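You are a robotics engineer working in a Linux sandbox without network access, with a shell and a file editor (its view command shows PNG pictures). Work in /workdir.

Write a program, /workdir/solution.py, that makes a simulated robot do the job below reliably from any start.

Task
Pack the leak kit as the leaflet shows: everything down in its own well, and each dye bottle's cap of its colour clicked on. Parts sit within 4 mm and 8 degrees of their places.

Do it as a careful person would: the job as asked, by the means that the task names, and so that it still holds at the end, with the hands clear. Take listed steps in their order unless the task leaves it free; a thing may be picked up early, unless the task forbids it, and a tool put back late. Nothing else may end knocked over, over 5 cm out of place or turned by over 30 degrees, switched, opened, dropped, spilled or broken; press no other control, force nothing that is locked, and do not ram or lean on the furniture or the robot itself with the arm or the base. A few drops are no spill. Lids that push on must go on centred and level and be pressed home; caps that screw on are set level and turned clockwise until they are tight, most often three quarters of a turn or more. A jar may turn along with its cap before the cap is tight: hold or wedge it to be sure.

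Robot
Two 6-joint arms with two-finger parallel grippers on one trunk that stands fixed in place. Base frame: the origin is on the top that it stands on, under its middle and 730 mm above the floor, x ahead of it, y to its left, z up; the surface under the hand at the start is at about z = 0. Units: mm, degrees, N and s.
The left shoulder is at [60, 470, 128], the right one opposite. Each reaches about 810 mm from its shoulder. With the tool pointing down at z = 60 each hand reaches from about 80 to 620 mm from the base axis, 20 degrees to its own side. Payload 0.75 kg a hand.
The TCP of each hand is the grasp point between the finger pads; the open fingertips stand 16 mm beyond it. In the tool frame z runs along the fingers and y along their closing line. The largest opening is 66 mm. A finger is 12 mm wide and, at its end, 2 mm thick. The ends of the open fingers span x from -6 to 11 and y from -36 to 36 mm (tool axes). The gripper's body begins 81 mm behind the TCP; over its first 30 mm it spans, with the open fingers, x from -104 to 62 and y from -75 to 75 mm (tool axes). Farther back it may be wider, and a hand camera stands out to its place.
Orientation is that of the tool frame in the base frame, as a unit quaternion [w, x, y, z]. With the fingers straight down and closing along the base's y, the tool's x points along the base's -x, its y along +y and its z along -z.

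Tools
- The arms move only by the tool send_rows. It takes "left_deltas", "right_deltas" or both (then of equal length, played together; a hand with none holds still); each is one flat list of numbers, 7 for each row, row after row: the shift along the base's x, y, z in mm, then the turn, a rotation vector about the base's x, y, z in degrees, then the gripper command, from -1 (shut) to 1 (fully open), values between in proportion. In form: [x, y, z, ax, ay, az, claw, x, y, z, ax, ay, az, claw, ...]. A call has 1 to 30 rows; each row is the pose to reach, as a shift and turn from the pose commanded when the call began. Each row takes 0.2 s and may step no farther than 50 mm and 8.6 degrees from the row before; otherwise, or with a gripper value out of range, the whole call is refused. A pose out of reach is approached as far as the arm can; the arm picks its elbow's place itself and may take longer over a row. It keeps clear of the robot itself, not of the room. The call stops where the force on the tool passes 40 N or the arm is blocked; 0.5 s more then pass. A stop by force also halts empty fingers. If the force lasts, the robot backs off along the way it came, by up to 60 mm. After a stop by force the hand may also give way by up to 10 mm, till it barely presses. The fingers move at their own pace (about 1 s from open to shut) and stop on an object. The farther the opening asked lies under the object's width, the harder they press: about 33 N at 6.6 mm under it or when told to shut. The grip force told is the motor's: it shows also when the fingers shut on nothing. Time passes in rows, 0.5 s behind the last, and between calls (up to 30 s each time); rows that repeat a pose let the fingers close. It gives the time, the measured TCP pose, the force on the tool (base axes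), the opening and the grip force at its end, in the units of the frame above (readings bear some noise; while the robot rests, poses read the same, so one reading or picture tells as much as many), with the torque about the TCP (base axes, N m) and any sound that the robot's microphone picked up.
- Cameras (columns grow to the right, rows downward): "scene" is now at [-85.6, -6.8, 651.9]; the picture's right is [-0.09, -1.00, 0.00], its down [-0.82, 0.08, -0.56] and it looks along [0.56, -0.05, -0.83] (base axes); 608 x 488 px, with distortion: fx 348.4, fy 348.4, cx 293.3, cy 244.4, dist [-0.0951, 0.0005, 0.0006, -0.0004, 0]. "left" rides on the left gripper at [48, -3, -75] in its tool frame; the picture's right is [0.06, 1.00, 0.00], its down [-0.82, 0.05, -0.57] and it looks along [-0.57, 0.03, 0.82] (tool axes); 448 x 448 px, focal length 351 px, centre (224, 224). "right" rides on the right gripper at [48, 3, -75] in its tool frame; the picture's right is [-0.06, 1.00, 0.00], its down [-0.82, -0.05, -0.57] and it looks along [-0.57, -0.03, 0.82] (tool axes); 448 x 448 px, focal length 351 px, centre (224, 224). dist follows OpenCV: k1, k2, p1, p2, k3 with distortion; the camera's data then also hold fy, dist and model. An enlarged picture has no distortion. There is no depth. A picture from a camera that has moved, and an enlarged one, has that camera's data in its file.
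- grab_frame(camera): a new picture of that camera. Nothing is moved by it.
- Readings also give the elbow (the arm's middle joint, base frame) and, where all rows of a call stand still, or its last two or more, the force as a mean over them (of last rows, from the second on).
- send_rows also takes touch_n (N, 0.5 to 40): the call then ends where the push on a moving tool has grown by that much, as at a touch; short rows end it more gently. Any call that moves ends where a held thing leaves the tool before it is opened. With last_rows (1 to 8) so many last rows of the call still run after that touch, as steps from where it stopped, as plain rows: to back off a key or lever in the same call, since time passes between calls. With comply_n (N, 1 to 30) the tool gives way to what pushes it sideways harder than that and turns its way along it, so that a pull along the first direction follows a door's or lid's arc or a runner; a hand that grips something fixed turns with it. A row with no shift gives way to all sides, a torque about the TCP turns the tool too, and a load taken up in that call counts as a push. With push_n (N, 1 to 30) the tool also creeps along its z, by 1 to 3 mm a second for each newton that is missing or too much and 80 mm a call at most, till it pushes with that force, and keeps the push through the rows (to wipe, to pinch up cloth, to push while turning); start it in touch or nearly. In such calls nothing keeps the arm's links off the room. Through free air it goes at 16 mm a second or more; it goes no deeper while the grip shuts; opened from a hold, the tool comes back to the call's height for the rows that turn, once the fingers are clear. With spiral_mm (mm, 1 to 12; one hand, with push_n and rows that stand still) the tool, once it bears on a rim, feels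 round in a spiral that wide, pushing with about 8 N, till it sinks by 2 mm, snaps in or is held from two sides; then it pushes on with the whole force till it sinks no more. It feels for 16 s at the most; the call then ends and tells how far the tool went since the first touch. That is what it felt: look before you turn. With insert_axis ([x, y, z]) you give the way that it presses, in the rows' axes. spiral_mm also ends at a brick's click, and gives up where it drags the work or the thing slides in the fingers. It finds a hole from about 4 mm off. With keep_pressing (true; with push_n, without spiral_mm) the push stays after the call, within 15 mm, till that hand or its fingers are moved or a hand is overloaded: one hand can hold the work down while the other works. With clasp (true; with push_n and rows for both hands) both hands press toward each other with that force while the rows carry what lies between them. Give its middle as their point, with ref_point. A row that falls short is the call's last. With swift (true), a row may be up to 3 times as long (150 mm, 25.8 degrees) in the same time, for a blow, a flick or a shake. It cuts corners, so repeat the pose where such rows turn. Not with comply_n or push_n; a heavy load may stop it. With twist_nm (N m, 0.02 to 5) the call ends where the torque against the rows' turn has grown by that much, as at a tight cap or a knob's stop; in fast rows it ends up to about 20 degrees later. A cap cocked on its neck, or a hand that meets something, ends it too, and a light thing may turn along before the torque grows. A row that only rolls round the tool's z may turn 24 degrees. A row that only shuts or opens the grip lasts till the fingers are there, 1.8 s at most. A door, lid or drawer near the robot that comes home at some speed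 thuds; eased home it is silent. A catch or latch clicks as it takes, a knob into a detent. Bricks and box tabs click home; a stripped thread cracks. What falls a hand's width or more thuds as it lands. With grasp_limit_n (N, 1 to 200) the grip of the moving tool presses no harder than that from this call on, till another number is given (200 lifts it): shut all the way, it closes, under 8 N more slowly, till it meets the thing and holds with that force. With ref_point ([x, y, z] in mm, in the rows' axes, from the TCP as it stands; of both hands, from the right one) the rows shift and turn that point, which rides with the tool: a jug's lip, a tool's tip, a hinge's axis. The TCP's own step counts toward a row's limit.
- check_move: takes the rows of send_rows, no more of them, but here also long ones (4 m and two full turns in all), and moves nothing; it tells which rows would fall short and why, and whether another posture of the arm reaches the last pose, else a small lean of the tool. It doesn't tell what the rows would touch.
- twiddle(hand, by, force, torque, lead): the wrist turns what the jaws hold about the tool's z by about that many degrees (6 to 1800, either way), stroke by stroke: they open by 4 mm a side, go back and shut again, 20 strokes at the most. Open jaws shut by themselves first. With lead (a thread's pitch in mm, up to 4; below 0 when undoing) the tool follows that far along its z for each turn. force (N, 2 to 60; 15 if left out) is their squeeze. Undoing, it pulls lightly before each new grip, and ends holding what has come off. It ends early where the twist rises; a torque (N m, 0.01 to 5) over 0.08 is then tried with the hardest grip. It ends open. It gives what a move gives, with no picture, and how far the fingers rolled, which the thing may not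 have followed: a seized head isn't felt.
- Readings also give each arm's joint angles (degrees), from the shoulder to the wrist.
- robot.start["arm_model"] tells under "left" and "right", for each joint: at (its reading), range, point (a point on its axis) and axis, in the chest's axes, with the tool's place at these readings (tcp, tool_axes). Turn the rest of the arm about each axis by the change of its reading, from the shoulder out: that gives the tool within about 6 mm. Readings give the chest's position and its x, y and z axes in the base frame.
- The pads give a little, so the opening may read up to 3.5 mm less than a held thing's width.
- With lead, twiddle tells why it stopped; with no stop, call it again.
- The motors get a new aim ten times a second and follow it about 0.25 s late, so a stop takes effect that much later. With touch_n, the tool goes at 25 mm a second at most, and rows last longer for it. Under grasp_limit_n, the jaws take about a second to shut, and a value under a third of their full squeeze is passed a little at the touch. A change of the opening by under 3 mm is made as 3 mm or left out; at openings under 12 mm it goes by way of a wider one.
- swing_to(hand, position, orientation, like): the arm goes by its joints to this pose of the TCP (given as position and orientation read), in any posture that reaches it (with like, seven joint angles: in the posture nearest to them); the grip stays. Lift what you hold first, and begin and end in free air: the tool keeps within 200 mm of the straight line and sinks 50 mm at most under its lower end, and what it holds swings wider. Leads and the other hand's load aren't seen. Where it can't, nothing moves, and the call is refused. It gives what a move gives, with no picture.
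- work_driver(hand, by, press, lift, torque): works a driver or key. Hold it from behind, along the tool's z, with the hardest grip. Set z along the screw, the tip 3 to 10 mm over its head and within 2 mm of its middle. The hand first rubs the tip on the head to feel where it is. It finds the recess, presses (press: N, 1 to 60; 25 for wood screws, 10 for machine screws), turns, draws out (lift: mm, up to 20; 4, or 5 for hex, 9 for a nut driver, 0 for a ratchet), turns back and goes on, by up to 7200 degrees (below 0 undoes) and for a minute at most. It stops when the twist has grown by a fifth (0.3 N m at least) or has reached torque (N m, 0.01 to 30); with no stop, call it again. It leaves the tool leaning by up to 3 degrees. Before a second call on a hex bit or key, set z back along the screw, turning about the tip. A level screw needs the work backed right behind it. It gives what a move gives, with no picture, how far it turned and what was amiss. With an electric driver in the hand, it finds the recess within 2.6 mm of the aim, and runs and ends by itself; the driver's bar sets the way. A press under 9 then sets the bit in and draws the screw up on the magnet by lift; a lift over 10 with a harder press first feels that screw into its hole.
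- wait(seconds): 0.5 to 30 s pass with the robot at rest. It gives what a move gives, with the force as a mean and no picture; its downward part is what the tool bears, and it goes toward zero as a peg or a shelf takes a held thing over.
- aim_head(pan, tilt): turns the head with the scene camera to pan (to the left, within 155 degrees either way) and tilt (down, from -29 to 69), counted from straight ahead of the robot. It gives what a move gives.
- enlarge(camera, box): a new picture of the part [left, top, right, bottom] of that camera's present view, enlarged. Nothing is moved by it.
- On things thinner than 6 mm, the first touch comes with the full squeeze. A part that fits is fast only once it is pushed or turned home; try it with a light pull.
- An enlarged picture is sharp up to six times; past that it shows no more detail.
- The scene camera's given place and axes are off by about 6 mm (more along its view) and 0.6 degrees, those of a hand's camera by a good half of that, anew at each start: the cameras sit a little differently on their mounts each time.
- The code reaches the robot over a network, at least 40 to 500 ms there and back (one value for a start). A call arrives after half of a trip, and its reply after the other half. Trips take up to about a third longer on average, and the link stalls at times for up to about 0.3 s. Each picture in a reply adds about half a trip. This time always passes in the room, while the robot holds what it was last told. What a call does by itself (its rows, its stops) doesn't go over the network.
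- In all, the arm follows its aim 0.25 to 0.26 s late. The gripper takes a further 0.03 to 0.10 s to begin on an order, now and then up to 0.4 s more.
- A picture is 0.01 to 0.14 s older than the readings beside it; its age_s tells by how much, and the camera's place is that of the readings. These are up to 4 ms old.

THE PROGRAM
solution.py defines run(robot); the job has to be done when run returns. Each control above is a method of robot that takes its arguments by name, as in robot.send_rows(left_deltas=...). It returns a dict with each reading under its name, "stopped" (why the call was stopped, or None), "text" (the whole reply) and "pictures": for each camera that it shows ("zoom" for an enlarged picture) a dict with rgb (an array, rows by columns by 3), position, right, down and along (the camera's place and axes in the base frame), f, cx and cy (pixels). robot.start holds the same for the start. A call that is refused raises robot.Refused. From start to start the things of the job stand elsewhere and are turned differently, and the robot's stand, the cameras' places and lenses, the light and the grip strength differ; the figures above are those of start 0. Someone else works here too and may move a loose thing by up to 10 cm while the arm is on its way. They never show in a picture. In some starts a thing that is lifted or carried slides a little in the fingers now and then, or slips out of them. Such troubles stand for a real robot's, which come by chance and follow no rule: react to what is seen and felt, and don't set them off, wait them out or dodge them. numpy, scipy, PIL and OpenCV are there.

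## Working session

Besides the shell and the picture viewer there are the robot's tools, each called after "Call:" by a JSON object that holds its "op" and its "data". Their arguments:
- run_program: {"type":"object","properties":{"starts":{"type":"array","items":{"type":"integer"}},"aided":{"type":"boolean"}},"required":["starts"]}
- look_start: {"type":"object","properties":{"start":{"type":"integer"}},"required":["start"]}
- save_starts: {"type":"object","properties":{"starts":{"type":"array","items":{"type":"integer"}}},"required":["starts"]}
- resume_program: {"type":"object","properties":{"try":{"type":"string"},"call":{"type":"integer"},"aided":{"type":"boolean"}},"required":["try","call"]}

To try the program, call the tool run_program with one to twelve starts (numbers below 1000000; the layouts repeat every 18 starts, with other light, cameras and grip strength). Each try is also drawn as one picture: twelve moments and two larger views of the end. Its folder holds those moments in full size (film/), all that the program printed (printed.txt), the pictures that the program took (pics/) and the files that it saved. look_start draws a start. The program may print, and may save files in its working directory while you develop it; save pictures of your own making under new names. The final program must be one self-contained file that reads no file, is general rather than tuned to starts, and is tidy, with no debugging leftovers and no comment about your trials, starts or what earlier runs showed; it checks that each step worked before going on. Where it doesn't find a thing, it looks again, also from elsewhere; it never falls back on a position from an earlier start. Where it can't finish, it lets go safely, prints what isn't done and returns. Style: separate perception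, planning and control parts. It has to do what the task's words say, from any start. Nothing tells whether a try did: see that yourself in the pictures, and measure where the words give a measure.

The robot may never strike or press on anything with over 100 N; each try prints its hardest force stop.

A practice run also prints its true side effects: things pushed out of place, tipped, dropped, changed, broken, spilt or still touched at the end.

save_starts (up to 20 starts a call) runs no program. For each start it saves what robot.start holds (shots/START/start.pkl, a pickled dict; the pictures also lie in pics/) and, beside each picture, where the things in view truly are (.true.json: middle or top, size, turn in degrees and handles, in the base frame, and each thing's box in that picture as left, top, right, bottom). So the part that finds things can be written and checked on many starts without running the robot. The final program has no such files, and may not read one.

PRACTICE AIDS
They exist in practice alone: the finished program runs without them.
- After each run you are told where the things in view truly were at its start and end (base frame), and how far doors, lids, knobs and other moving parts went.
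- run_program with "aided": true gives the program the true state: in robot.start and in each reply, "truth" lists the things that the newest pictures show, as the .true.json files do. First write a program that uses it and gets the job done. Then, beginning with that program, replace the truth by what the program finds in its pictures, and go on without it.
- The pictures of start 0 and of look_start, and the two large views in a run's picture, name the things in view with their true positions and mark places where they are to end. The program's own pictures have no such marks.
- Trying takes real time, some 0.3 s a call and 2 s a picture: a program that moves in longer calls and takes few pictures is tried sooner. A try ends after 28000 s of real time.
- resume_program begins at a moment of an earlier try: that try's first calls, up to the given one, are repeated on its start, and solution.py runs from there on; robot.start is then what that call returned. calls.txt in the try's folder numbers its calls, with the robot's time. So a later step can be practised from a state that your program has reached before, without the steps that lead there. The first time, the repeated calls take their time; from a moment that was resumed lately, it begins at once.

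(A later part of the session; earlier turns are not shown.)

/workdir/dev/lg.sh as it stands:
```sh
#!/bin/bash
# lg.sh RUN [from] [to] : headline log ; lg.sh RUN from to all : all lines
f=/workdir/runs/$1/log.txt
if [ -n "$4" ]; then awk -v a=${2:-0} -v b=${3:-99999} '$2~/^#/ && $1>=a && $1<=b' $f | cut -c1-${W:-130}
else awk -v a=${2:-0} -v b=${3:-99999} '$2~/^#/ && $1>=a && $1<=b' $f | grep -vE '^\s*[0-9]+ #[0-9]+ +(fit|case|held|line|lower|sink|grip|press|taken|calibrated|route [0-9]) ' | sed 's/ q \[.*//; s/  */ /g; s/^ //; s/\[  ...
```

Call:
{"op": "run_program", "data": {"starts": [3,9,16,5,4,13,7,11,14,17], "aided": true}}

```text
start 3: the program ran to its end; ended at 644 s after 447 calls; force stops 0; side effects: none; picture: runs/023_start3/film.png
truly, at the start (base frame, mm): widest drain bung middle [579.0, 315.0, 37.0], turned 154.0 degrees; wide drain bung middle [415.0, -150.0, 37.0], turned 90.0 degrees; narrow drain bung middle [466.0, 329.0, 37.0], turned 15.0 degrees; narrowest drain bung middle [405.0, -328.0, 37.0], turned 12.0 degrees; dye bottle middle [672.0, 397.0, 48.0], turned -111.0 degrees; dye bottle middle [441.0, -224.0, 48.0], turned -152.0 degrees; dye bottle middle [316.0, 346.0, 36.0], turned 33.0 degrees; pressure gauge middle [597.0, -228.0, 25.0], turned -4.0 degrees; smoke pellet pack middle [576.0, 393.0, 30.0], turned 174.0 degrees; purple torch middle [655.0, -60.0, 31.0], turned 90.0 degrees; long listening rod middle [655.0, 95.0, 26.0], turned 90.0 degrees; short listening rod middle [656.0, 250.0, 26.0], turned 90.0 degrees; bottle cap middle [503.0, -228.0, 22.0], turned 85.0 degrees; bottle cap middle [489.0, 398.0, 22.0], turned 111.0 degrees; bottle cap middle [611.0, -1.0, 22.0], turned -77.0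 degrees; leaflet middle [201.0, 69.0, 133.0], turned 93.0 degrees
truly, at the end (base frame, mm): widest drain bung middle [441.0, -199.0, 49.0], turned 88.0 degrees; wide drain bung middle [440.0, -134.0, 49.0], turned -90.0 degrees; narrow drain bung middle [440.0, -77.0, 49.0], turned 90.0 degrees; narrowest drain bung middle [440.0, -28.0, 49.0], turned -90.0 degrees; dye bottle middle [692.0, 235.0, 48.0], turned -111.0 degrees; dye bottle middle [458.0, -385.0, 48.0], turned -152.0 degrees; dye bottle middle [316.0, 346.0, 36.0], turned 33.0 degrees; sniffer bell middle [695.0, -493.0, 38.0], turned -131.0 degrees; pressure gauge middle [504.0, -38.0, 40.0], turned 88.0 degrees; smoke pellet pack middle [507.0, 41.0, 42.0], turned 89.0 degrees; purple torch middle [672.0, -222.0, 31.0], turned 90.0 degrees; long listening rod middle [673.0, -67.0, 26.0], turned 90.0 degrees; short listening rod middle [674.0, 88.0, 26.0], turned 90.0 degrees; bottle cap middle [521.0, -389.0, 22.0], turned 1.0 degrees; bottle cap middle [509.0, 237.0, 22.0], turned 26.0 degrees; bottle cap middle [628.0, -163.0, 22.0], turned -171.0 degrees
setback: it is not where it was
setback: stopped in row 8 (right hand): the arm was blocked (hand on something outside); the commanded pose is now the measured one
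setback: stopped in row 7 (right hand): the arm was blocked (hand on something outside); the commanded pose is now the measured one
setback: stopped in row 6 (right hand): the arm was blocked (hand on something outside); the commanded pose is now the measured one
setback: stopped in row 6 (right hand): the arm was blocked (hand on something outside); the commanded pose is now the measured one
setback: it is not where it was
setback: the fingers did not close on it
setback: the fingers are blocked
too many setbacks

start 9: the program ran to its end; ended at 1778 s after 1154 calls; force stops 0; side effects: none; picture: runs/023_start9/film.png
truly, at the start (base frame, mm): widest drain bung middle [340.0, 323.0, 37.0], turned -10.0 degrees; wide drain bung middle [282.0, -374.0, 25.0], turned 63.0 degrees; narrow drain bung middle [416.0, 154.0, 37.0], turned -135.0 degrees; narrowest drain bung middle [488.0, -442.0, 37.0], turned -89.0 degrees; dye bottle middle [444.0, 223.0, 48.0], turned 56.0 degrees; dye bottle middle [414.0, -368.0, 48.0], turned 75.0 degrees; dye bottle middle [257.0, 182.0, 14.0], turned -88.0 degrees; pressure gauge middle [453.0, -288.0, 25.0], turned -144.0 degrees; smoke pellet pack middle [504.0, 152.0, 30.0], turned -178.0 degrees; purple torch middle [605.0, -210.0, 31.0], turned 90.0 degrees; long listening rod middle [605.0, -55.0, 26.0], turned 90.0 degrees; short listening rod middle [605.0, 100.0, 26.0], turned 90.0 degrees; bottle cap middle [572.0, -124.0, 22.0], turned -66.0 degrees; bottle cap middle [564.0, -54.0, 22.0], turned 137.0 degrees; bottle cap middle [574.0, -475.0, 22.0], turned 27.0 degrees; leaflet middle [186.0, -111.0, 133.0], turned 88.0 degrees
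truly, at the end (base frame, mm): widest drain bung middle [372.0, -187.0, 49.0], turned 96.0 degrees; wide drain bung middle [373.0, -122.0, 49.0], turned -91.0 degrees; narrow drain bung middle [373.0, -64.0, 49.0], turned 91.0 degrees; narrowest drain bung middle [372.0, -16.0, 49.0], turned -91.0 degrees; dye bottle middle [438.0, -196.0, 56.0], turned -82.0 degrees; dye bottle middle [439.0, -146.0, 56.0], turned 17.0 degrees; dye bottle middle [437.0, -96.0, 56.0], turned 56.0 degrees; sniffer bell middle [372.0, 44.0, 52.0], turned -154.0 degrees; pressure gauge middle [437.0, -27.0, 40.0], turned 91.0 degrees; smoke pellet pack middle [438.0, 52.0, 42.0], turned 90.0 degrees; purple torch middle [497.0, -157.0, 41.0], turned 90.0 degrees; long listening rod middle [486.0, -1.0, 41.0], turned 90.0 degrees; short listening rod middle [513.0, -1.0, 41.0], turned 90.0 degrees; bottle cap middle [438.0, -196.0, 88.0], turned -115.0 degrees; bottle cap middle [439.0, -146.0, 88.0], turned 36.0 degrees; bottle cap middle [437.0, -96.0, 88.0], turned -97.0 degrees
setback: the fingers are blocked
setback: the fingers are blocked
setback: the fingers are blocked
setback: the fingers are blocked
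setback: the fingers are blocked
The kit is packed.

start 16: the program ran to its end; ended at 1447 s after 1229 calls; force stops 0; side effects: kit case is still touched; picture: runs/023_start16/film.png
truly, at the start (base frame, mm): widest drain bung middle [548.0, 206.0, 37.0], turned 149.0 degrees; wide drain bung middle [381.0, -269.0, 37.0], turned -23.0 degrees; narrow drain bung middle [389.0, 172.0, 37.0], turned 120.0 degrees; narrowest drain bung middle [676.0, -353.0, 37.0], turned -33.0 degrees; dye bottle middle [664.0, 205.0, 48.0], turned -33.0 degrees; dye bottle middle [446.0, -279.0, 48.0], turned -156.0 degrees; dye bottle middle [469.0, 202.0, 48.0], turned -55.0 degrees; sniffer bell middle [417.0, -465.0, 38.0], turned -73.0 degrees; pressure gauge middle [565.0, -293.0, 25.0], turned 103.0 degrees; smoke pellet pack middle [399.0, 312.0, 30.0], turned -166.0 degrees; purple torch middle [655.0, -210.0, 31.0], turned 90.0 degrees; long listening rod middle [655.0, -55.0, 26.0], turned 90.0 degrees; short listening rod middle [655.0, 100.0, 26.0], turned 90.0 degrees; bottle cap middle [622.0, -37.0, 22.0], turned -170.0 degrees; bottle cap middle [446.0, 321.0, 22.0], turned 80.0 degrees; bottle cap middle [545.0, -463.0, 22.0], turned -174.0 degrees
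truly, at the end (base frame, mm): widest drain bung middle [422.0, -188.0, 49.0], turned 90.0 degrees; wide drain bung middle [421.0, -121.0, 50.0], turned -88.0 degrees; narrow drain bung middle [422.0, -63.0, 50.0], turned 90.0 degrees; narrowest drain bung middle [421.0, -18.0, 49.0], turned 90.0 degrees; dye bottle middle [488.0, -194.0, 56.0], turned 12.0 degrees; dye bottle middle [486.0, -145.0, 56.0], turned 148.0 degrees; dye bottle middle [488.0, -95.0, 56.0], turned 20.0 degrees; sniffer bell middle [422.0, 45.0, 52.0], turned 49.0 degrees; pressure gauge middle [486.0, -25.0, 40.0], turned 90.0 degrees; smoke pellet pack middle [486.0, 54.0, 42.0], turned 91.0 degrees; purple torch middle [548.0, -155.0, 41.0], turned 90.0 degrees; long listening rod middle [533.0, 1.0, 41.0], turned 90.0 degrees; short listening rod middle [564.0, 0.0, 41.0], turned 90.0 degrees; bottle cap middle [622.0, -39.0, 22.0], turned -81.0 degrees; bottle cap middle [486.0, -145.0, 88.0], turned 90.0 degrees; bottle cap middle [488.0, -95.0, 88.0], turned -103.0 degrees
setback: it is not where it was
setback: it is not where it was
setback: it is not where it was
setback: it is not where it was
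setback: it is not where it was
setback: it is not where it was
setback: it is not where it was
setback: it is not where it was
too many setbacks

start 5: the program ran to its end; ended at 1208 s after 855 calls; force stops 0; side effects: none; picture: runs/023_start5/film.png
truly, at the start (base frame, mm): widest drain bung middle [525.0, 381.0, 37.0], turned 117.0 degrees; wide drain bung middle [426.0, -314.0, 37.0], turned -119.0 degrees; narrow drain bung middle [482.0, 262.0, 37.0], turned -62.0 degrees; narrowest drain bung middle [603.0, -432.0, 37.0], turned -175.0 degrees; dye bottle middle [643.0, 312.0, 48.0], turned 3.0 degrees; dye bottle middle [329.0, -320.0, 36.0], turned 74.0 degrees; dye bottle middle [379.0, 277.0, 48.0], turned 10.0 degrees; sniffer bell middle [703.0, -374.0, 38.0], turned -140.0 degrees; pressure gauge middle [488.0, -412.0, 25.0], turned 41.0 degrees; smoke pellet pack middle [451.0, 382.0, 30.0], turned 45.0 degrees; purple torch middle [655.0, -160.0, 31.0], turned 90.0 degrees; long listening rod middle [655.0, -5.0, 26.0], turned 90.0 degrees; short listening rod middle [655.0, 150.0, 26.0], turned 90.0 degrees; bottle cap middle [565.0, -337.0, 22.0], turned -100.0 degrees; bottle cap middle [582.0, 211.0, 22.0], turned -46.0 degrees; bottle cap middle [545.0, -254.0, 22.0], turned -110.0 degrees
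truly, at the end (base frame, mm): widest drain bung middle [422.0, -137.0, 49.0], turned 84.0 degrees; wide drain bung middle [422.0, -72.0, 49.0], turned -89.0 degrees; narrow drain bung middle [422.0, -15.0, 49.0], turned -91.0 degrees; narrowest drain bung middle [423.0, 31.0, 49.0], turned -90.0 degrees; dye bottle middle [488.0, -144.0, 56.0], turned 137.0 degrees; dye bottle middle [489.0, -96.0, 56.0], turned -46.0 degrees; dye bottle middle [487.0, -45.0, 56.0], turned 99.0 degrees; sniffer bell middle [422.0, 94.0, 52.0], turned -20.0 degrees; pressure gauge middle [488.0, 24.0, 40.0], turned 90.0 degrees; smoke pellet pack middle [488.0, 102.0, 42.0], turned 91.0 degrees; purple torch middle [547.0, -106.0, 41.0], turned 90.0 degrees; long listening rod middle [536.0, 51.0, 41.0], turned 90.0 degrees; short listening rod middle [566.0, 50.0, 41.0], turned 90.0 degrees; bottle cap middle [488.0, -144.0, 88.0], turned 157.0 degrees; bottle cap middle [489.0, -96.0, 88.0], turned 109.0 degrees; bottle cap middle [487.0, -45.0, 88.0], turned -179.0 degrees
The kit is packed.

start 4: the program ran to its end; ended at 1286 s after 986 calls; force stops 0; side effects: none; picture: runs/023_start4/film.png
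truly, at the start (base frame, mm): widest drain bung middle [484.0, 331.0, 37.0], turned -87.0 degrees; wide drain bung middle [429.0, -282.0, 37.0], turned 95.0 degrees; narrow drain bung middle [475.0, 235.0, 37.0], turned -96.0 degrees; narrowest drain bung middle [582.0, -474.0, 37.0], turned 55.0 degrees; dye bottle middle [383.0, 329.0, 48.0], turned 54.0 degrees; dye bottle middle [307.0, -331.0, 14.0], turned 102.0 degrees; dye bottle middle [334.0, 177.0, 36.0], turned 136.0 degrees; sniffer bell middle [573.0, -354.0, 38.0], turned 142.0 degrees; pressure gauge middle [667.0, -471.0, 25.0], turned 151.0 degrees; smoke pellet pack middle [628.0, 308.0, 30.0], turned 41.0 degrees; purple torch middle [655.0, -210.0, 31.0], turned 90.0 degrees; long listening rod middle [655.0, -55.0, 26.0], turned 90.0 degrees; short listening rod middle [655.0, 100.0, 26.0], turned 90.0 degrees; bottle cap middle [690.0, -87.0, 22.0], turned 33.0 degrees; bottle cap middle [712.0, 193.0, 21.0], turned 156.0 degrees; bottle cap middle [493.0, -346.0, 22.0], turned -20.0 degrees
truly, at the end (base frame, mm): widest drain bung middle [424.0, -188.0, 51.0], turned -91.0 degrees; wide drain bung middle [423.0, -122.0, 49.0], turned 90.0 degrees; narrow drain bung middle [424.0, -66.0, 49.0], turned -89.0 degrees; narrowest drain bung middle [422.0, -18.0, 50.0], turned 88.0 degrees; dye bottle middle [487.0, -197.0, 56.0], turned 173.0 degrees; dye bottle middle [488.0, -147.0, 56.0], turned -50.0 degrees; dye bottle middle [486.0, -95.0, 56.0], turned -104.0 degrees; sniffer bell middle [422.0, 44.0, 52.0], turned -89.0 degrees; pressure gauge middle [487.0, -26.0, 40.0], turned 89.0 degrees; smoke pellet pack middle [486.0, 53.0, 42.0], turned 90.0 degrees; purple torch middle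 [549.0, -156.0, 41.0], turned 90.0 degrees; long listening rod middle [535.0, -1.0, 41.0], turned 91.0 degrees; short listening rod middle [566.0, 0.0, 41.0], turned 90.0 degrees; bottle cap middle [487.0, -197.0, 88.0], turned -70.0 degrees; bottle cap middle [488.0, -147.0, 88.0], turned 122.0 degrees; bottle cap middle [486.0, -95.0, 88.0], turned -154.0 degrees
setback: stopped in row 5 (left hand): the held thing left the tool; the commanded pose is now the measured one
The kit is packed.

start 13: the program ran to its end; ended at 1771 s after 1271 calls; force stops 0; side effects: none; picture: runs/023_start13/film.png
truly, at the start (base frame, mm): widest drain bung middle [379.0, 304.0, 37.0], turned -156.0 degrees; wide drain bung middle [385.0, -309.0, 37.0], turned 13.0 degrees; narrow drain bung middle [439.0, 136.0, 37.0], turned -18.0 degrees; narrowest drain bung middle [369.0, -453.0, 37.0], turned 97.0 degrees; dye bottle middle [526.0, 227.0, 48.0], turned -151.0 degrees; dye bottle middle [316.0, -372.0, 14.0], turned 89.0 degrees; dye bottle middle [454.0, 195.0, 48.0], turned 12.0 degrees; sniffer bell middle [524.0, -393.0, 38.0], turned -85.0 degrees; pressure gauge middle [699.0, -325.0, 25.0], turned 46.0 degrees; smoke pellet pack middle [508.0, 287.0, 30.0], turned 87.0 degrees; purple torch middle [655.0, -210.0, 31.0], turned 90.0 degrees; long listening rod middle [655.0, -55.0, 26.0], turned 90.0 degrees; short listening rod middle [655.0, 100.0, 26.0], turned 90.0 degrees; bottle cap middle [588.0, -433.0, 22.0], turned -125.0 degrees; bottle cap middle [650.0, 312.0, 22.0], turned -13.0 degrees; bottle cap middle [508.0, -266.0, 22.0], turned -62.0 degrees
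truly, at the end (base frame, mm): widest drain bung middle [422.0, -188.0, 49.0], turned -96.0 degrees; wide drain bung middle [423.0, -121.0, 49.0], turned -90.0 degrees; narrow drain bung middle [422.0, -64.0, 50.0], turned -90.0 degrees; narrowest drain bung middle [422.0, -19.0, 50.0], turned 90.0 degrees; dye bottle middle [488.0, -195.0, 56.0], turned 44.0 degrees; dye bottle middle [486.0, -146.0, 56.0], turned -26.0 degrees; dye bottle middle [486.0, -95.0, 56.0], turned 37.0 degrees; sniffer bell middle [422.0, 43.0, 52.0], turned 18.0 degrees; pressure gauge middle [487.0, -26.0, 40.0], turned 90.0 degrees; smoke pellet pack middle [487.0, 53.0, 42.0], turned 90.0 degrees; purple torch middle [546.0, -157.0, 41.0], turned 90.0 degrees; long listening rod middle [533.0, -2.0, 41.0], turned 90.0 degrees; short listening rod middle [564.0, 0.0, 41.0], turned 90.0 degrees; bottle cap middle [488.0, -195.0, 88.0], turned -108.0 degrees; bottle cap middle [486.0, -146.0, 88.0], turned 152.0 degrees; bottle cap middle [486.0, -95.0, 88.0], turned 178.0 degrees
setback: stopped in row 1 (right hand): the held thing left the tool; the commanded pose is now the measured one
The kit is packed.

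start 7: the program ran to its end; ended at 1159 s after 772 calls; force stops 0; side effects: none; picture: runs/023_start7/film.png
truly, at the start (base frame, mm): widest drain bung middle [638.0, 416.0, 37.0], turned -55.0 degrees; wide drain bung middle [282.0, -174.0, 28.0], turned 146.0 degrees; narrow drain bung middle [309.0, 353.0, 37.0], turned 11.0 degrees; narrowest drain bung middle [595.0, -172.0, 37.0], turned 7.0 degrees; dye bottle middle [465.0, 386.0, 48.0], turned 21.0 degrees; dye bottle middle [364.0, -115.0, 48.0], turned 46.0 degrees; dye bottle middle [422.0, 281.0, 48.0], turned 124.0 degrees; sniffer bell middle [323.0, -294.0, 38.0], turned -24.0 degrees; pressure gauge middle [545.0, -312.0, 25.0], turned 175.0 degrees; smoke pellet pack middle [492.0, 471.0, 30.0], turned -6.0 degrees; purple torch middle [605.0, -60.0, 31.0], turned 90.0 degrees; long listening rod middle [605.0, 95.0, 26.0], turned 90.0 degrees; short listening rod middle [606.0, 250.0, 26.0], turned 90.0 degrees; bottle cap middle [638.0, -314.0, 22.0], turned 159.0 degrees; bottle cap middle [650.0, 347.0, 22.0], turned 119.0 degrees; bottle cap middle [391.0, -301.0, 22.0], turned -164.0 degrees
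truly, at the end (base frame, mm): widest drain bung middle [374.0, -37.0, 49.0], turned -94.0 degrees; wide drain bung middle [374.0, 29.0, 49.0], turned 89.0 degrees; narrow drain bung middle [372.0, 86.0, 50.0], turned 91.0 degrees; narrowest drain bung middle [372.0, 131.0, 49.0], turned 89.0 degrees; dye bottle middle [438.0, -47.0, 56.0], turned -103.0 degrees; dye bottle middle [437.0, 4.0, 56.0], turned 18.0 degrees; dye bottle middle [437.0, 55.0, 56.0], turned 157.0 degrees; sniffer bell middle [372.0, 193.0, 52.0], turned -83.0 degrees; pressure gauge middle [438.0, 125.0, 40.0], turned 91.0 degrees; smoke pellet pack middle [439.0, 202.0, 42.0], turned -89.0 degrees; purple torch middle [499.0, -5.0, 41.0], turned 90.0 degrees; long listening rod middle [483.0, 150.0, 41.0], turned 90.0 degrees; short listening rod middle [516.0, 149.0, 41.0], turned 90.0 degrees; bottle cap middle [438.0, -47.0, 88.0], turned -106.0 degrees; bottle cap middle [437.0, 4.0, 88.0], turned 176.0 degrees; bottle cap middle [437.0, 55.0, 88.0], turned -151.0 degrees
setback: stopped in row 6 (right hand): the held thing left the tool; the commanded pose is now the measured one
The kit is packed.

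start 11: the program ran to its end; ended at 1601 s after 1201 calls; force stops 0; side effects: none; picture: runs/023_start11/film.png
truly, at the start (base frame, mm): widest drain bung middle [486.0, 256.0, 37.0], turned -107.0 degrees; wide drain bung middle [277.0, -351.0, 25.0], turned -67.0 degrees; narrow drain bung middle [423.0, 134.0, 37.0], turned 149.0 degrees; narrowest drain bung middle [473.0, -402.0, 37.0], turned 132.0 degrees; dye bottle middle [608.0, 256.0, 48.0], turned -150.0 degrees; dye bottle middle [354.0, -265.0, 48.0], turned -105.0 degrees; dye bottle middle [289.0, 217.0, 36.0], turned -142.0 degrees; sniffer bell middle [368.0, -471.0, 38.0], turned 170.0 degrees; pressure gauge middle [458.0, -309.0, 25.0], turned -170.0 degrees; smoke pellet pack middle [321.0, 318.0, 30.0], turned 22.0 degrees; purple torch middle [605.0, -210.0, 31.0], turned 90.0 degrees; long listening rod middle [605.0, -55.0, 26.0], turned 90.0 degrees; short listening rod middle [605.0, 100.0, 26.0], turned 90.0 degrees; bottle cap middle [532.0, -267.0, 22.0], turned -1.0 degrees; bottle cap middle [583.0, 343.0, 22.0], turned 51.0 degrees; bottle cap middle [609.0, -393.0, 22.0], turned 0.0 degrees
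truly, at the end (base frame, mm): widest drain bung middle [373.0, -188.0, 49.0], turned 83.0 degrees; wide drain bung middle [373.0, -120.0, 50.0], turned -89.0 degrees; narrow drain bung middle [373.0, -64.0, 49.0], turned 90.0 degrees; narrowest drain bung middle [373.0, -18.0, 49.0], turned 90.0 degrees; dye bottle middle [437.0, -196.0, 56.0], turned -56.0 degrees; dye bottle middle [439.0, -144.0, 56.0], turned 61.0 degrees; dye bottle middle [437.0, -95.0, 56.0], turned -22.0 degrees; sniffer bell middle [372.0, 44.0, 52.0], turned -54.0 degrees; pressure gauge middle [437.0, -26.0, 40.0], turned 92.0 degrees; smoke pellet pack middle [438.0, 52.0, 42.0], turned -90.0 degrees; purple torch middle [498.0, -155.0, 41.0], turned 90.0 degrees; long listening rod middle [484.0, -1.0, 41.0], turned 90.0 degrees; short listening rod middle [514.0, 1.0, 41.0], turned 90.0 degrees; bottle cap middle [437.0, -196.0, 88.0], turned -42.0 degrees; bottle cap middle [439.0, -144.0, 88.0], turned 77.0 degrees; bottle cap middle [437.0, -95.0, 88.0], turned -154.0 degrees
Not packed: widest bung

start 14: the program ran to its end; ended at 1720 s after 1362 calls; force stops 0; side effects: none; picture: runs/023_start14/film.png
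truly, at the start (base frame, mm): widest drain bung middle [629.0, 201.0, 37.0], turned -87.0 degrees; wide drain bung middle [275.0, -382.0, 25.0], turned 108.0 degrees; narrow drain bung middle [365.0, 160.0, 37.0], turned 90.0 degrees; narrowest drain bung middle [541.0, -407.0, 37.0], turned -52.0 degrees; dye bottle middle [523.0, 256.0, 48.0], turned -147.0 degrees; dye bottle middle [366.0, -273.0, 48.0], turned -177.0 degrees; dye bottle middle [245.0, 260.0, 14.0], turned 88.0 degrees; sniffer bell middle [631.0, -448.0, 38.0], turned -7.0 degrees; pressure gauge middle [467.0, -370.0, 25.0], turned 0.0 degrees; smoke pellet pack middle [474.0, 281.0, 30.0], turned 4.0 degrees; purple torch middle [605.0, -210.0, 31.0], turned 90.0 degrees; long listening rod middle [605.0, -55.0, 26.0], turned 90.0 degrees; short listening rod middle [605.0, 100.0, 26.0], turned 90.0 degrees; bottle cap middle [501.0, -255.0, 22.0], turned -166.0 degrees; bottle cap middle [620.0, 289.0, 22.0], turned -128.0 degrees; bottle cap middle [410.0, -465.0, 22.0], turned -150.0 degrees
truly, at the end (base frame, mm): widest drain bung middle [374.0, -187.0, 49.0], turned -96.0 degrees; wide drain bung middle [373.0, -121.0, 49.0], turned 83.0 degrees; narrow drain bung middle [374.0, -65.0, 49.0], turned 92.0 degrees; narrowest drain bung middle [373.0, -18.0, 49.0], turned -90.0 degrees; dye bottle middle [439.0, -196.0, 56.0], turned 172.0 degrees; dye bottle middle [438.0, -145.0, 56.0], turned -27.0 degrees; dye bottle middle [438.0, -96.0, 56.0], turned -43.0 degrees; sniffer bell middle [373.0, 45.0, 52.0], turned 112.0 degrees; pressure gauge middle [437.0, -25.0, 40.0], turned 91.0 degrees; smoke pellet pack middle [437.0, 54.0, 42.0], turned -90.0 degrees; purple torch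 middle [497.0, -156.0, 41.0], turned 90.0 degrees; long listening rod middle [486.0, -1.0, 41.0], turned 90.0 degrees; short listening rod middle [516.0, 1.0, 41.0], turned 90.0 degrees; bottle cap middle [439.0, -196.0, 88.0], turned -27.0 degrees; bottle cap middle [438.0, -145.0, 88.0], turned 75.0 degrees; bottle cap middle [438.0, -96.0, 88.0], turned -90.0 degrees
setback: stopped in row 9 (right hand): the held thing left the tool; the commanded pose is now the measured one
setback: the fingers did not close on it
setback: the fingers did not close on it
setback: the fingers did not close on it
setback: the fingers did not close on it
setback: the fingers did not close on it
setback: it does not go in
Not packed: wide bung

start 17: the program ran to its end; ended at 1351 s after 848 calls; force stops 0; side effects: none; picture: runs/023_start17/film.png
truly, at the start (base frame, mm): widest drain bung middle [387.0, 477.0, 37.0], turned 142.0 degrees; wide drain bung middle [473.0, -151.0, 37.0], turned 90.0 degrees; narrow drain bung middle [412.0, 347.0, 37.0], turned -107.0 degrees; narrowest drain bung middle [619.0, -249.0, 37.0], turned 137.0 degrees; dye bottle middle [505.0, 389.0, 48.0], turned 74.0 degrees; dye bottle middle [359.0, -201.0, 48.0], turned -51.0 degrees; dye bottle middle [311.0, 407.0, 14.0], turned 83.0 degrees; sniffer bell middle [523.0, -239.0, 38.0], turned 61.0 degrees; pressure gauge middle [418.0, -309.0, 25.0], turned 40.0 degrees; smoke pellet pack middle [522.0, 305.0, 30.0], turned 13.0 degrees; purple torch middle [655.0, -60.0, 31.0], turned 90.0 degrees; long listening rod middle [655.0, 95.0, 26.0], turned 90.0 degrees; short listening rod middle [656.0, 250.0, 26.0], turned 90.0 degrees; bottle cap middle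 [649.0, -185.0, 22.0], turned 110.0 degrees; bottle cap middle [503.0, 435.0, 22.0], turned -4.0 degrees; bottle cap middle [545.0, -154.0, 22.0], turned -15.0 degrees
truly, at the end (base frame, mm): widest drain bung middle [422.0, -36.0, 50.0], turned 85.0 degrees; wide drain bung middle [421.0, 29.0, 49.0], turned 92.0 degrees; narrow drain bung middle [422.0, 85.0, 49.0], turned -90.0 degrees; narrowest drain bung middle [422.0, 133.0, 49.0], turned -90.0 degrees; dye bottle middle [489.0, -46.0, 56.0], turned 103.0 degrees; dye bottle middle [487.0, 5.0, 56.0], turned -171.0 degrees; dye bottle middle [487.0, 54.0, 56.0], turned 154.0 degrees; sniffer bell middle [423.0, 195.0, 52.0], turned -179.0 degrees; pressure gauge middle [488.0, 125.0, 40.0], turned 91.0 degrees; smoke pellet pack middle [486.0, 204.0, 42.0], turned 90.0 degrees; purple torch middle [548.0, -5.0, 41.0], turned 90.0 degrees; long listening rod middle [534.0, 151.0, 41.0], turned 90.0 degrees; short listening rod middle [565.0, 148.0, 41.0], turned 89.0 degrees; bottle cap middle [489.0, -46.0, 88.0], turned -97.0 degrees; bottle cap middle [487.0, 5.0, 88.0], turned 158.0 degrees; bottle cap middle [487.0, 54.0, 88.0], turned -138.0 degrees
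The kit is packed.
```

```bash
cd /workdir; tail -qn1 runs/023_start*/log.txt | tr '\n' ';'; echo; for s in 9 5 13 7 11 14 17; do grep -E "(PACKED|LEFT) widest" runs/023_start$s/log.txt | sed 's/  */ /g; s/\[ /[/g' | tail -n3 | sed "s/^/$s:/"; done; W=120 dev/lg.sh 023_start3 380 700
```

```text
1599 #1201 END real 2516 cpu 74;1769 #1271 END real 2646 cpu 76;1719 #1362 END real 2791 cpu 78;1447 #1229 END real 2542 cpu 78;1348 #848 END real 1983 cpu 46; 644 #447 END real 1078 cpu 68;1286 #986 END real 1971 cpu 60;1206 #855 END real 1803 cpu 46;1157 #772 END real 1710 cpu 44;1776 #1154 END real 2469 cpu 69;
9: 316 #194 LEFT widest bung [0. 0.7 0.7 0.4 0.1 6.3] TRUE [1.4 8.5 -0.6] tilt 0 yaw 96.0
9: 348 #218 LEFT widest bung [0. 0.6 0.6 0.3 0. 6.2] TRUE [1.4 8.6 -0.5] tilt 0 yaw 96.0
9: 379 #241 PACKED widest bung [-0.4 0.6 0.6 0.4 0.2 5.9] TRUE [1.8 8.6 -0.5] tilt 0 yaw 96.0
5: 218 #136 LEFT widest bung [-1.3 -0.5 0.7 -0.4 -0.2 -10.8] TRUE [7.2 -0.8 -0.6] tilt 0 yaw 80.0
5: 252 #163 LEFT widest bung [-0.8 0.3 0.5 0.3 0.5 -6.9] TRUE [7.8 -0.6 -0.4] tilt 0 yaw 83.0
5: 284 #188 PACKED widest bung [-0.7 0.5 0.4 0.6 0.3 -5.8] TRUE [6.6 -0.8 -0.3] tilt 0 yaw 84.0
13:1711 #1222 LEFT widest bung [-0.6 -0.7 0.5 -0.2 0.1 -7.5] TRUE [-9.2 -7.7 -0.4] tilt 0 yaw -98.0
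13:1741 #1245 LEFT widest bung [-0.8 -0.8 0.5 0.1 0. -7.5] TRUE [-9. -7.7 -0.4] tilt 0 yaw -97.0
13:1769 #1267 PACKED widest bung [-0.7 -0.6 0.6 -0.3 0.3 -5.9] TRUE [-9.1 -7.8 -0.5] tilt 1 yaw -96.0
7: 159 #91 LEFT widest bung [38.4 100.4 16.7 0.3 0.9 -27.1] TRUE [6.6 -2.4 -0.6] tilt 0 yaw -117.0
7: 214 #128 PACKED widest bung [1.3 0. 0.4 -0.3 0.3 -4.2] TRUE [5.8 -3. -0.3] tilt 0 yaw -94.0
11:1543 #1151 LEFT widest bung [-0.6 -0.8 1. -0.7 0.7 -7.1] TRUE [-8.2 5.6 -0.9] tilt 1 yaw 83.0
11:1572 #1175 LEFT widest bung [0.1 -0.5 0.7 -0.5 0.9 -7.4] TRUE [-7.8 5.4 -0.6] tilt 1 yaw 83.0
11:1599 #1197 LEFT widest bung [-0. -0.6 0.8 -0.7 1. -7.4] TRUE [-7.7 5.5 -0.7] tilt 1 yaw 83.0
14: 165 #108 LEFT widest bung [-1.3 -0.7 0.2 0.1 0.2 -8.3] TRUE [-7. -7.4 -0.1] tilt 0 yaw -99.0
14: 197 #136 PACKED widest bung [1. 0.4 0.5 0.5 0.3 -5.4] TRUE [-6.3 -7.4 -0.4] tilt 0 yaw -96.0
17: 188 #101 PACKED widest bung [-0.5 1.7 1.5 -1.5 0.2 -5. ] TRUE [-3.9 3.5 -0.4] tilt 2 yaw 85.0
380 #266 stray [-0.7 -1.2 -0.1 -0.1 -0.7] h1.4 F [2 -2 21]
382 #267 stray [-0.6 -1.1 -0.2 0.3 -0.1] h1.3 F [4 -2 24]
383 #268 stray [-0. -0.7 0. 0.4 0.4] h0.6 F [1 0 31]
393 #276 both d96 q0.85/294 d97 q0.85/294 [-0. 0.1 -0.3 -0.1 0. 0. ]
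393 #276 PACKED narrowest bung [-0.5 1.1 0.6 -0.4 0.2 0.1] TRUE [-7.6 -3.2 -0.5] tilt 0 yaw -90.0
393 #279 TAKE pack left [586.8 396. 30. ] tilt 0 w 28.00
408 #289 SET pack final cost 3.57 tilt 1 lift 6.7
420 #296 stray [0.5 0.1 -1.3 -0.2 -0.1] h-2.1 F [-2 1 0]
430 #305 both d108 q0.99/123 d109 q0.99/123 [-0.4 -0.1 0.8 0. -0.2 -0.1]
430 #305 PACKED pack [0.3 0.7 1. 0.1 -0.3 -0. ] TRUE [-8.7 -2.4 -1.3] tilt 0 yaw 90.0
430 #308 TAKE gauge right [592.3 -226.5 24.7] tilt 40 w 51.20
452 #324 SET gauge final cost 14.81 tilt 40 lift 10.0
482 #344 stray [-0.5 -0.9 0.2 0.1 0.3] h1.8 F [0 -1 -2]
483 #345 stray [1.2 1.6 0.1 -0.8 -0. ] h-7.0 F [8 12 7]
493 #352 route -0.01 0.01
496 #353 STOPPED stopped in row 8 (right hand): the arm was blocked (hand on something outside); the commanded pose is n
496 #353 SETBACK stopped in row 8 (right hand): the arm was blocked (hand on something outside); the commanded pose is n
498 #358 GONE ['bell', 'short rod', 'green bottle', 'red cap']
498 #358 route -0.77 0.01
501 #359 STOPPED stopped in row 7 (right hand): the arm was blocked (hand on something outside); the commanded pose is n
501 #359 SETBACK stopped in row 7 (right hand): the arm was blocked (hand on something outside); the commanded pose is n
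506 #365 STOPPED stopped in row 6 (right hand): the arm was blocked (hand on something outside); the commanded pose is n
506 #365 SETBACK stopped in row 6 (right hand): the arm was blocked (hand on something outside); the commanded pose is n
508 #370 GONE ['gauge']
510 #371 STOPPED stopped in row 6 (right hand): the arm was blocked (hand on something outside); the commanded pose is n
510 #371 SETBACK stopped in row 6 (right hand): the arm was blocked (hand on something outside); the commanded pose is n
513 #376 GONE ['long rod', 'red bottle', 'green cap']
519 #380 FOUND [('red bottle', [475.0, -392.0, 36.0]), ('red cap', [512.0, 240.0, 24.0]), ('green cap', [539.0, -396.0, 
519 #387 TAKE gauge left [496.8 -46.3 54.4] tilt 50 w 51.20
557 #391 TAKE gauge right [507.8 -42.6 52. ] tilt 27 w 51.20
562 #394 SETBACK it is not where it was
568 #401 FOUND [('gauge', [496.0, -46.0, 55.0])] missing ['green bottle'] 7.24
568 #402 TAKE gauge left [496.9 -46.3 54.4] tilt 50 w 51.20
583 #405 TAKE gauge left [508.2 -39.8 56.9] tilt 45 w 51.20
600 #417 SETBACK the fingers did not close on it
600 #420 GONE ['torch']
600 #420 route 2.76 0.06
607 #424 FOUND [('torch', [689.0, -225.0, 24.0])] missing ['green bottle'] 2.95
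607 #425 TAKE gauge left [508.7 -42.1 55.8] tilt 44 w 51.20
617 #428 TAKE gauge left [507.7 -43.4 43.6] tilt 50 w 51.20
628 #437 SETBACK the fingers are blocked
628 #440 route 2.60 0.05
635 #444 FOUND [] missing ['green bottle'] 1.83
635 #444 plan bell False 0.00
635 #444 MAKESHIFT bell ('right', array([1.6, 0. , -1.5]), array([9.3])) 0.55
635 #444 TAKE bell right [703.4 -484.9 20.9] tilt 28 w 46.45
644 #447 SETBACK it is not where it was
644 #447 END real 1078 cpu 68
```

```bash
cd /workdir; wc -l src/*.py; ls runs | tail -15; cat dev/lg.sh; cat build.sh
```

```text
    95 src/a_geom.py
   271 src/b_solids.py
   331 src/c_kit.py
   225 src/d_vision.py
   323 src/d_wsearch.py
   121 src/e_kin.py
   261 src/f_plan.py
   218 src/g_arm.py
   334 src/h_hand.py
   147 src/i_job.py
  2326 total
022_start10
022_start13
022_start2
022_start4
022_start7
023_start11
023_start13
023_start14
023_start16
023_start17
023_start3
023_start4
023_start5
023_start7
023_start9
#!/bin/bash
# lg.sh RUN [from] [to] : headline log ; lg.sh RUN from to all : all lines
f=/workdir/runs/$1/log.txt
if [ -n "$4" ]; then awk -v a=${2:-0} -v b=${3:-99999} '$2~/^#/ && $1>=a && $1<=b' $f | cut -c1-${W:-130}
else awk -v a=${2:-0} -v b=${3:-99999} '$2~/^#/ && $1>=a && $1<=b' $f | grep -vE '^\s*[0-9]+ #[0-9]+ +(fit|case|held|line|lower|sink|grip|press|taken|calibrated|route [0-9]) ' | sed 's/ q \[.*//; s/  */ /g; s/^ //; s/\[ /[/g' | cut -c1-${W:-130}; fi
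#!/bin/bash
# build.sh            -> clean solution.py ;  build.sh WATCHDOG_S [extra.py] -> dev build with hooks
cd /workdir; cat src/*.py > solution.py
if [ -n "$1" ]; then cat dev/hooks.py >> solution.py; echo "_WATCH=$1" >> solution.py; [ -n "$2" ] && cat "$2" >> solution.py; fi
python3 -c "import runpy; runpy.run_path('/workdir/solution.py')" && echo built $(wc -l < solution.py)
```

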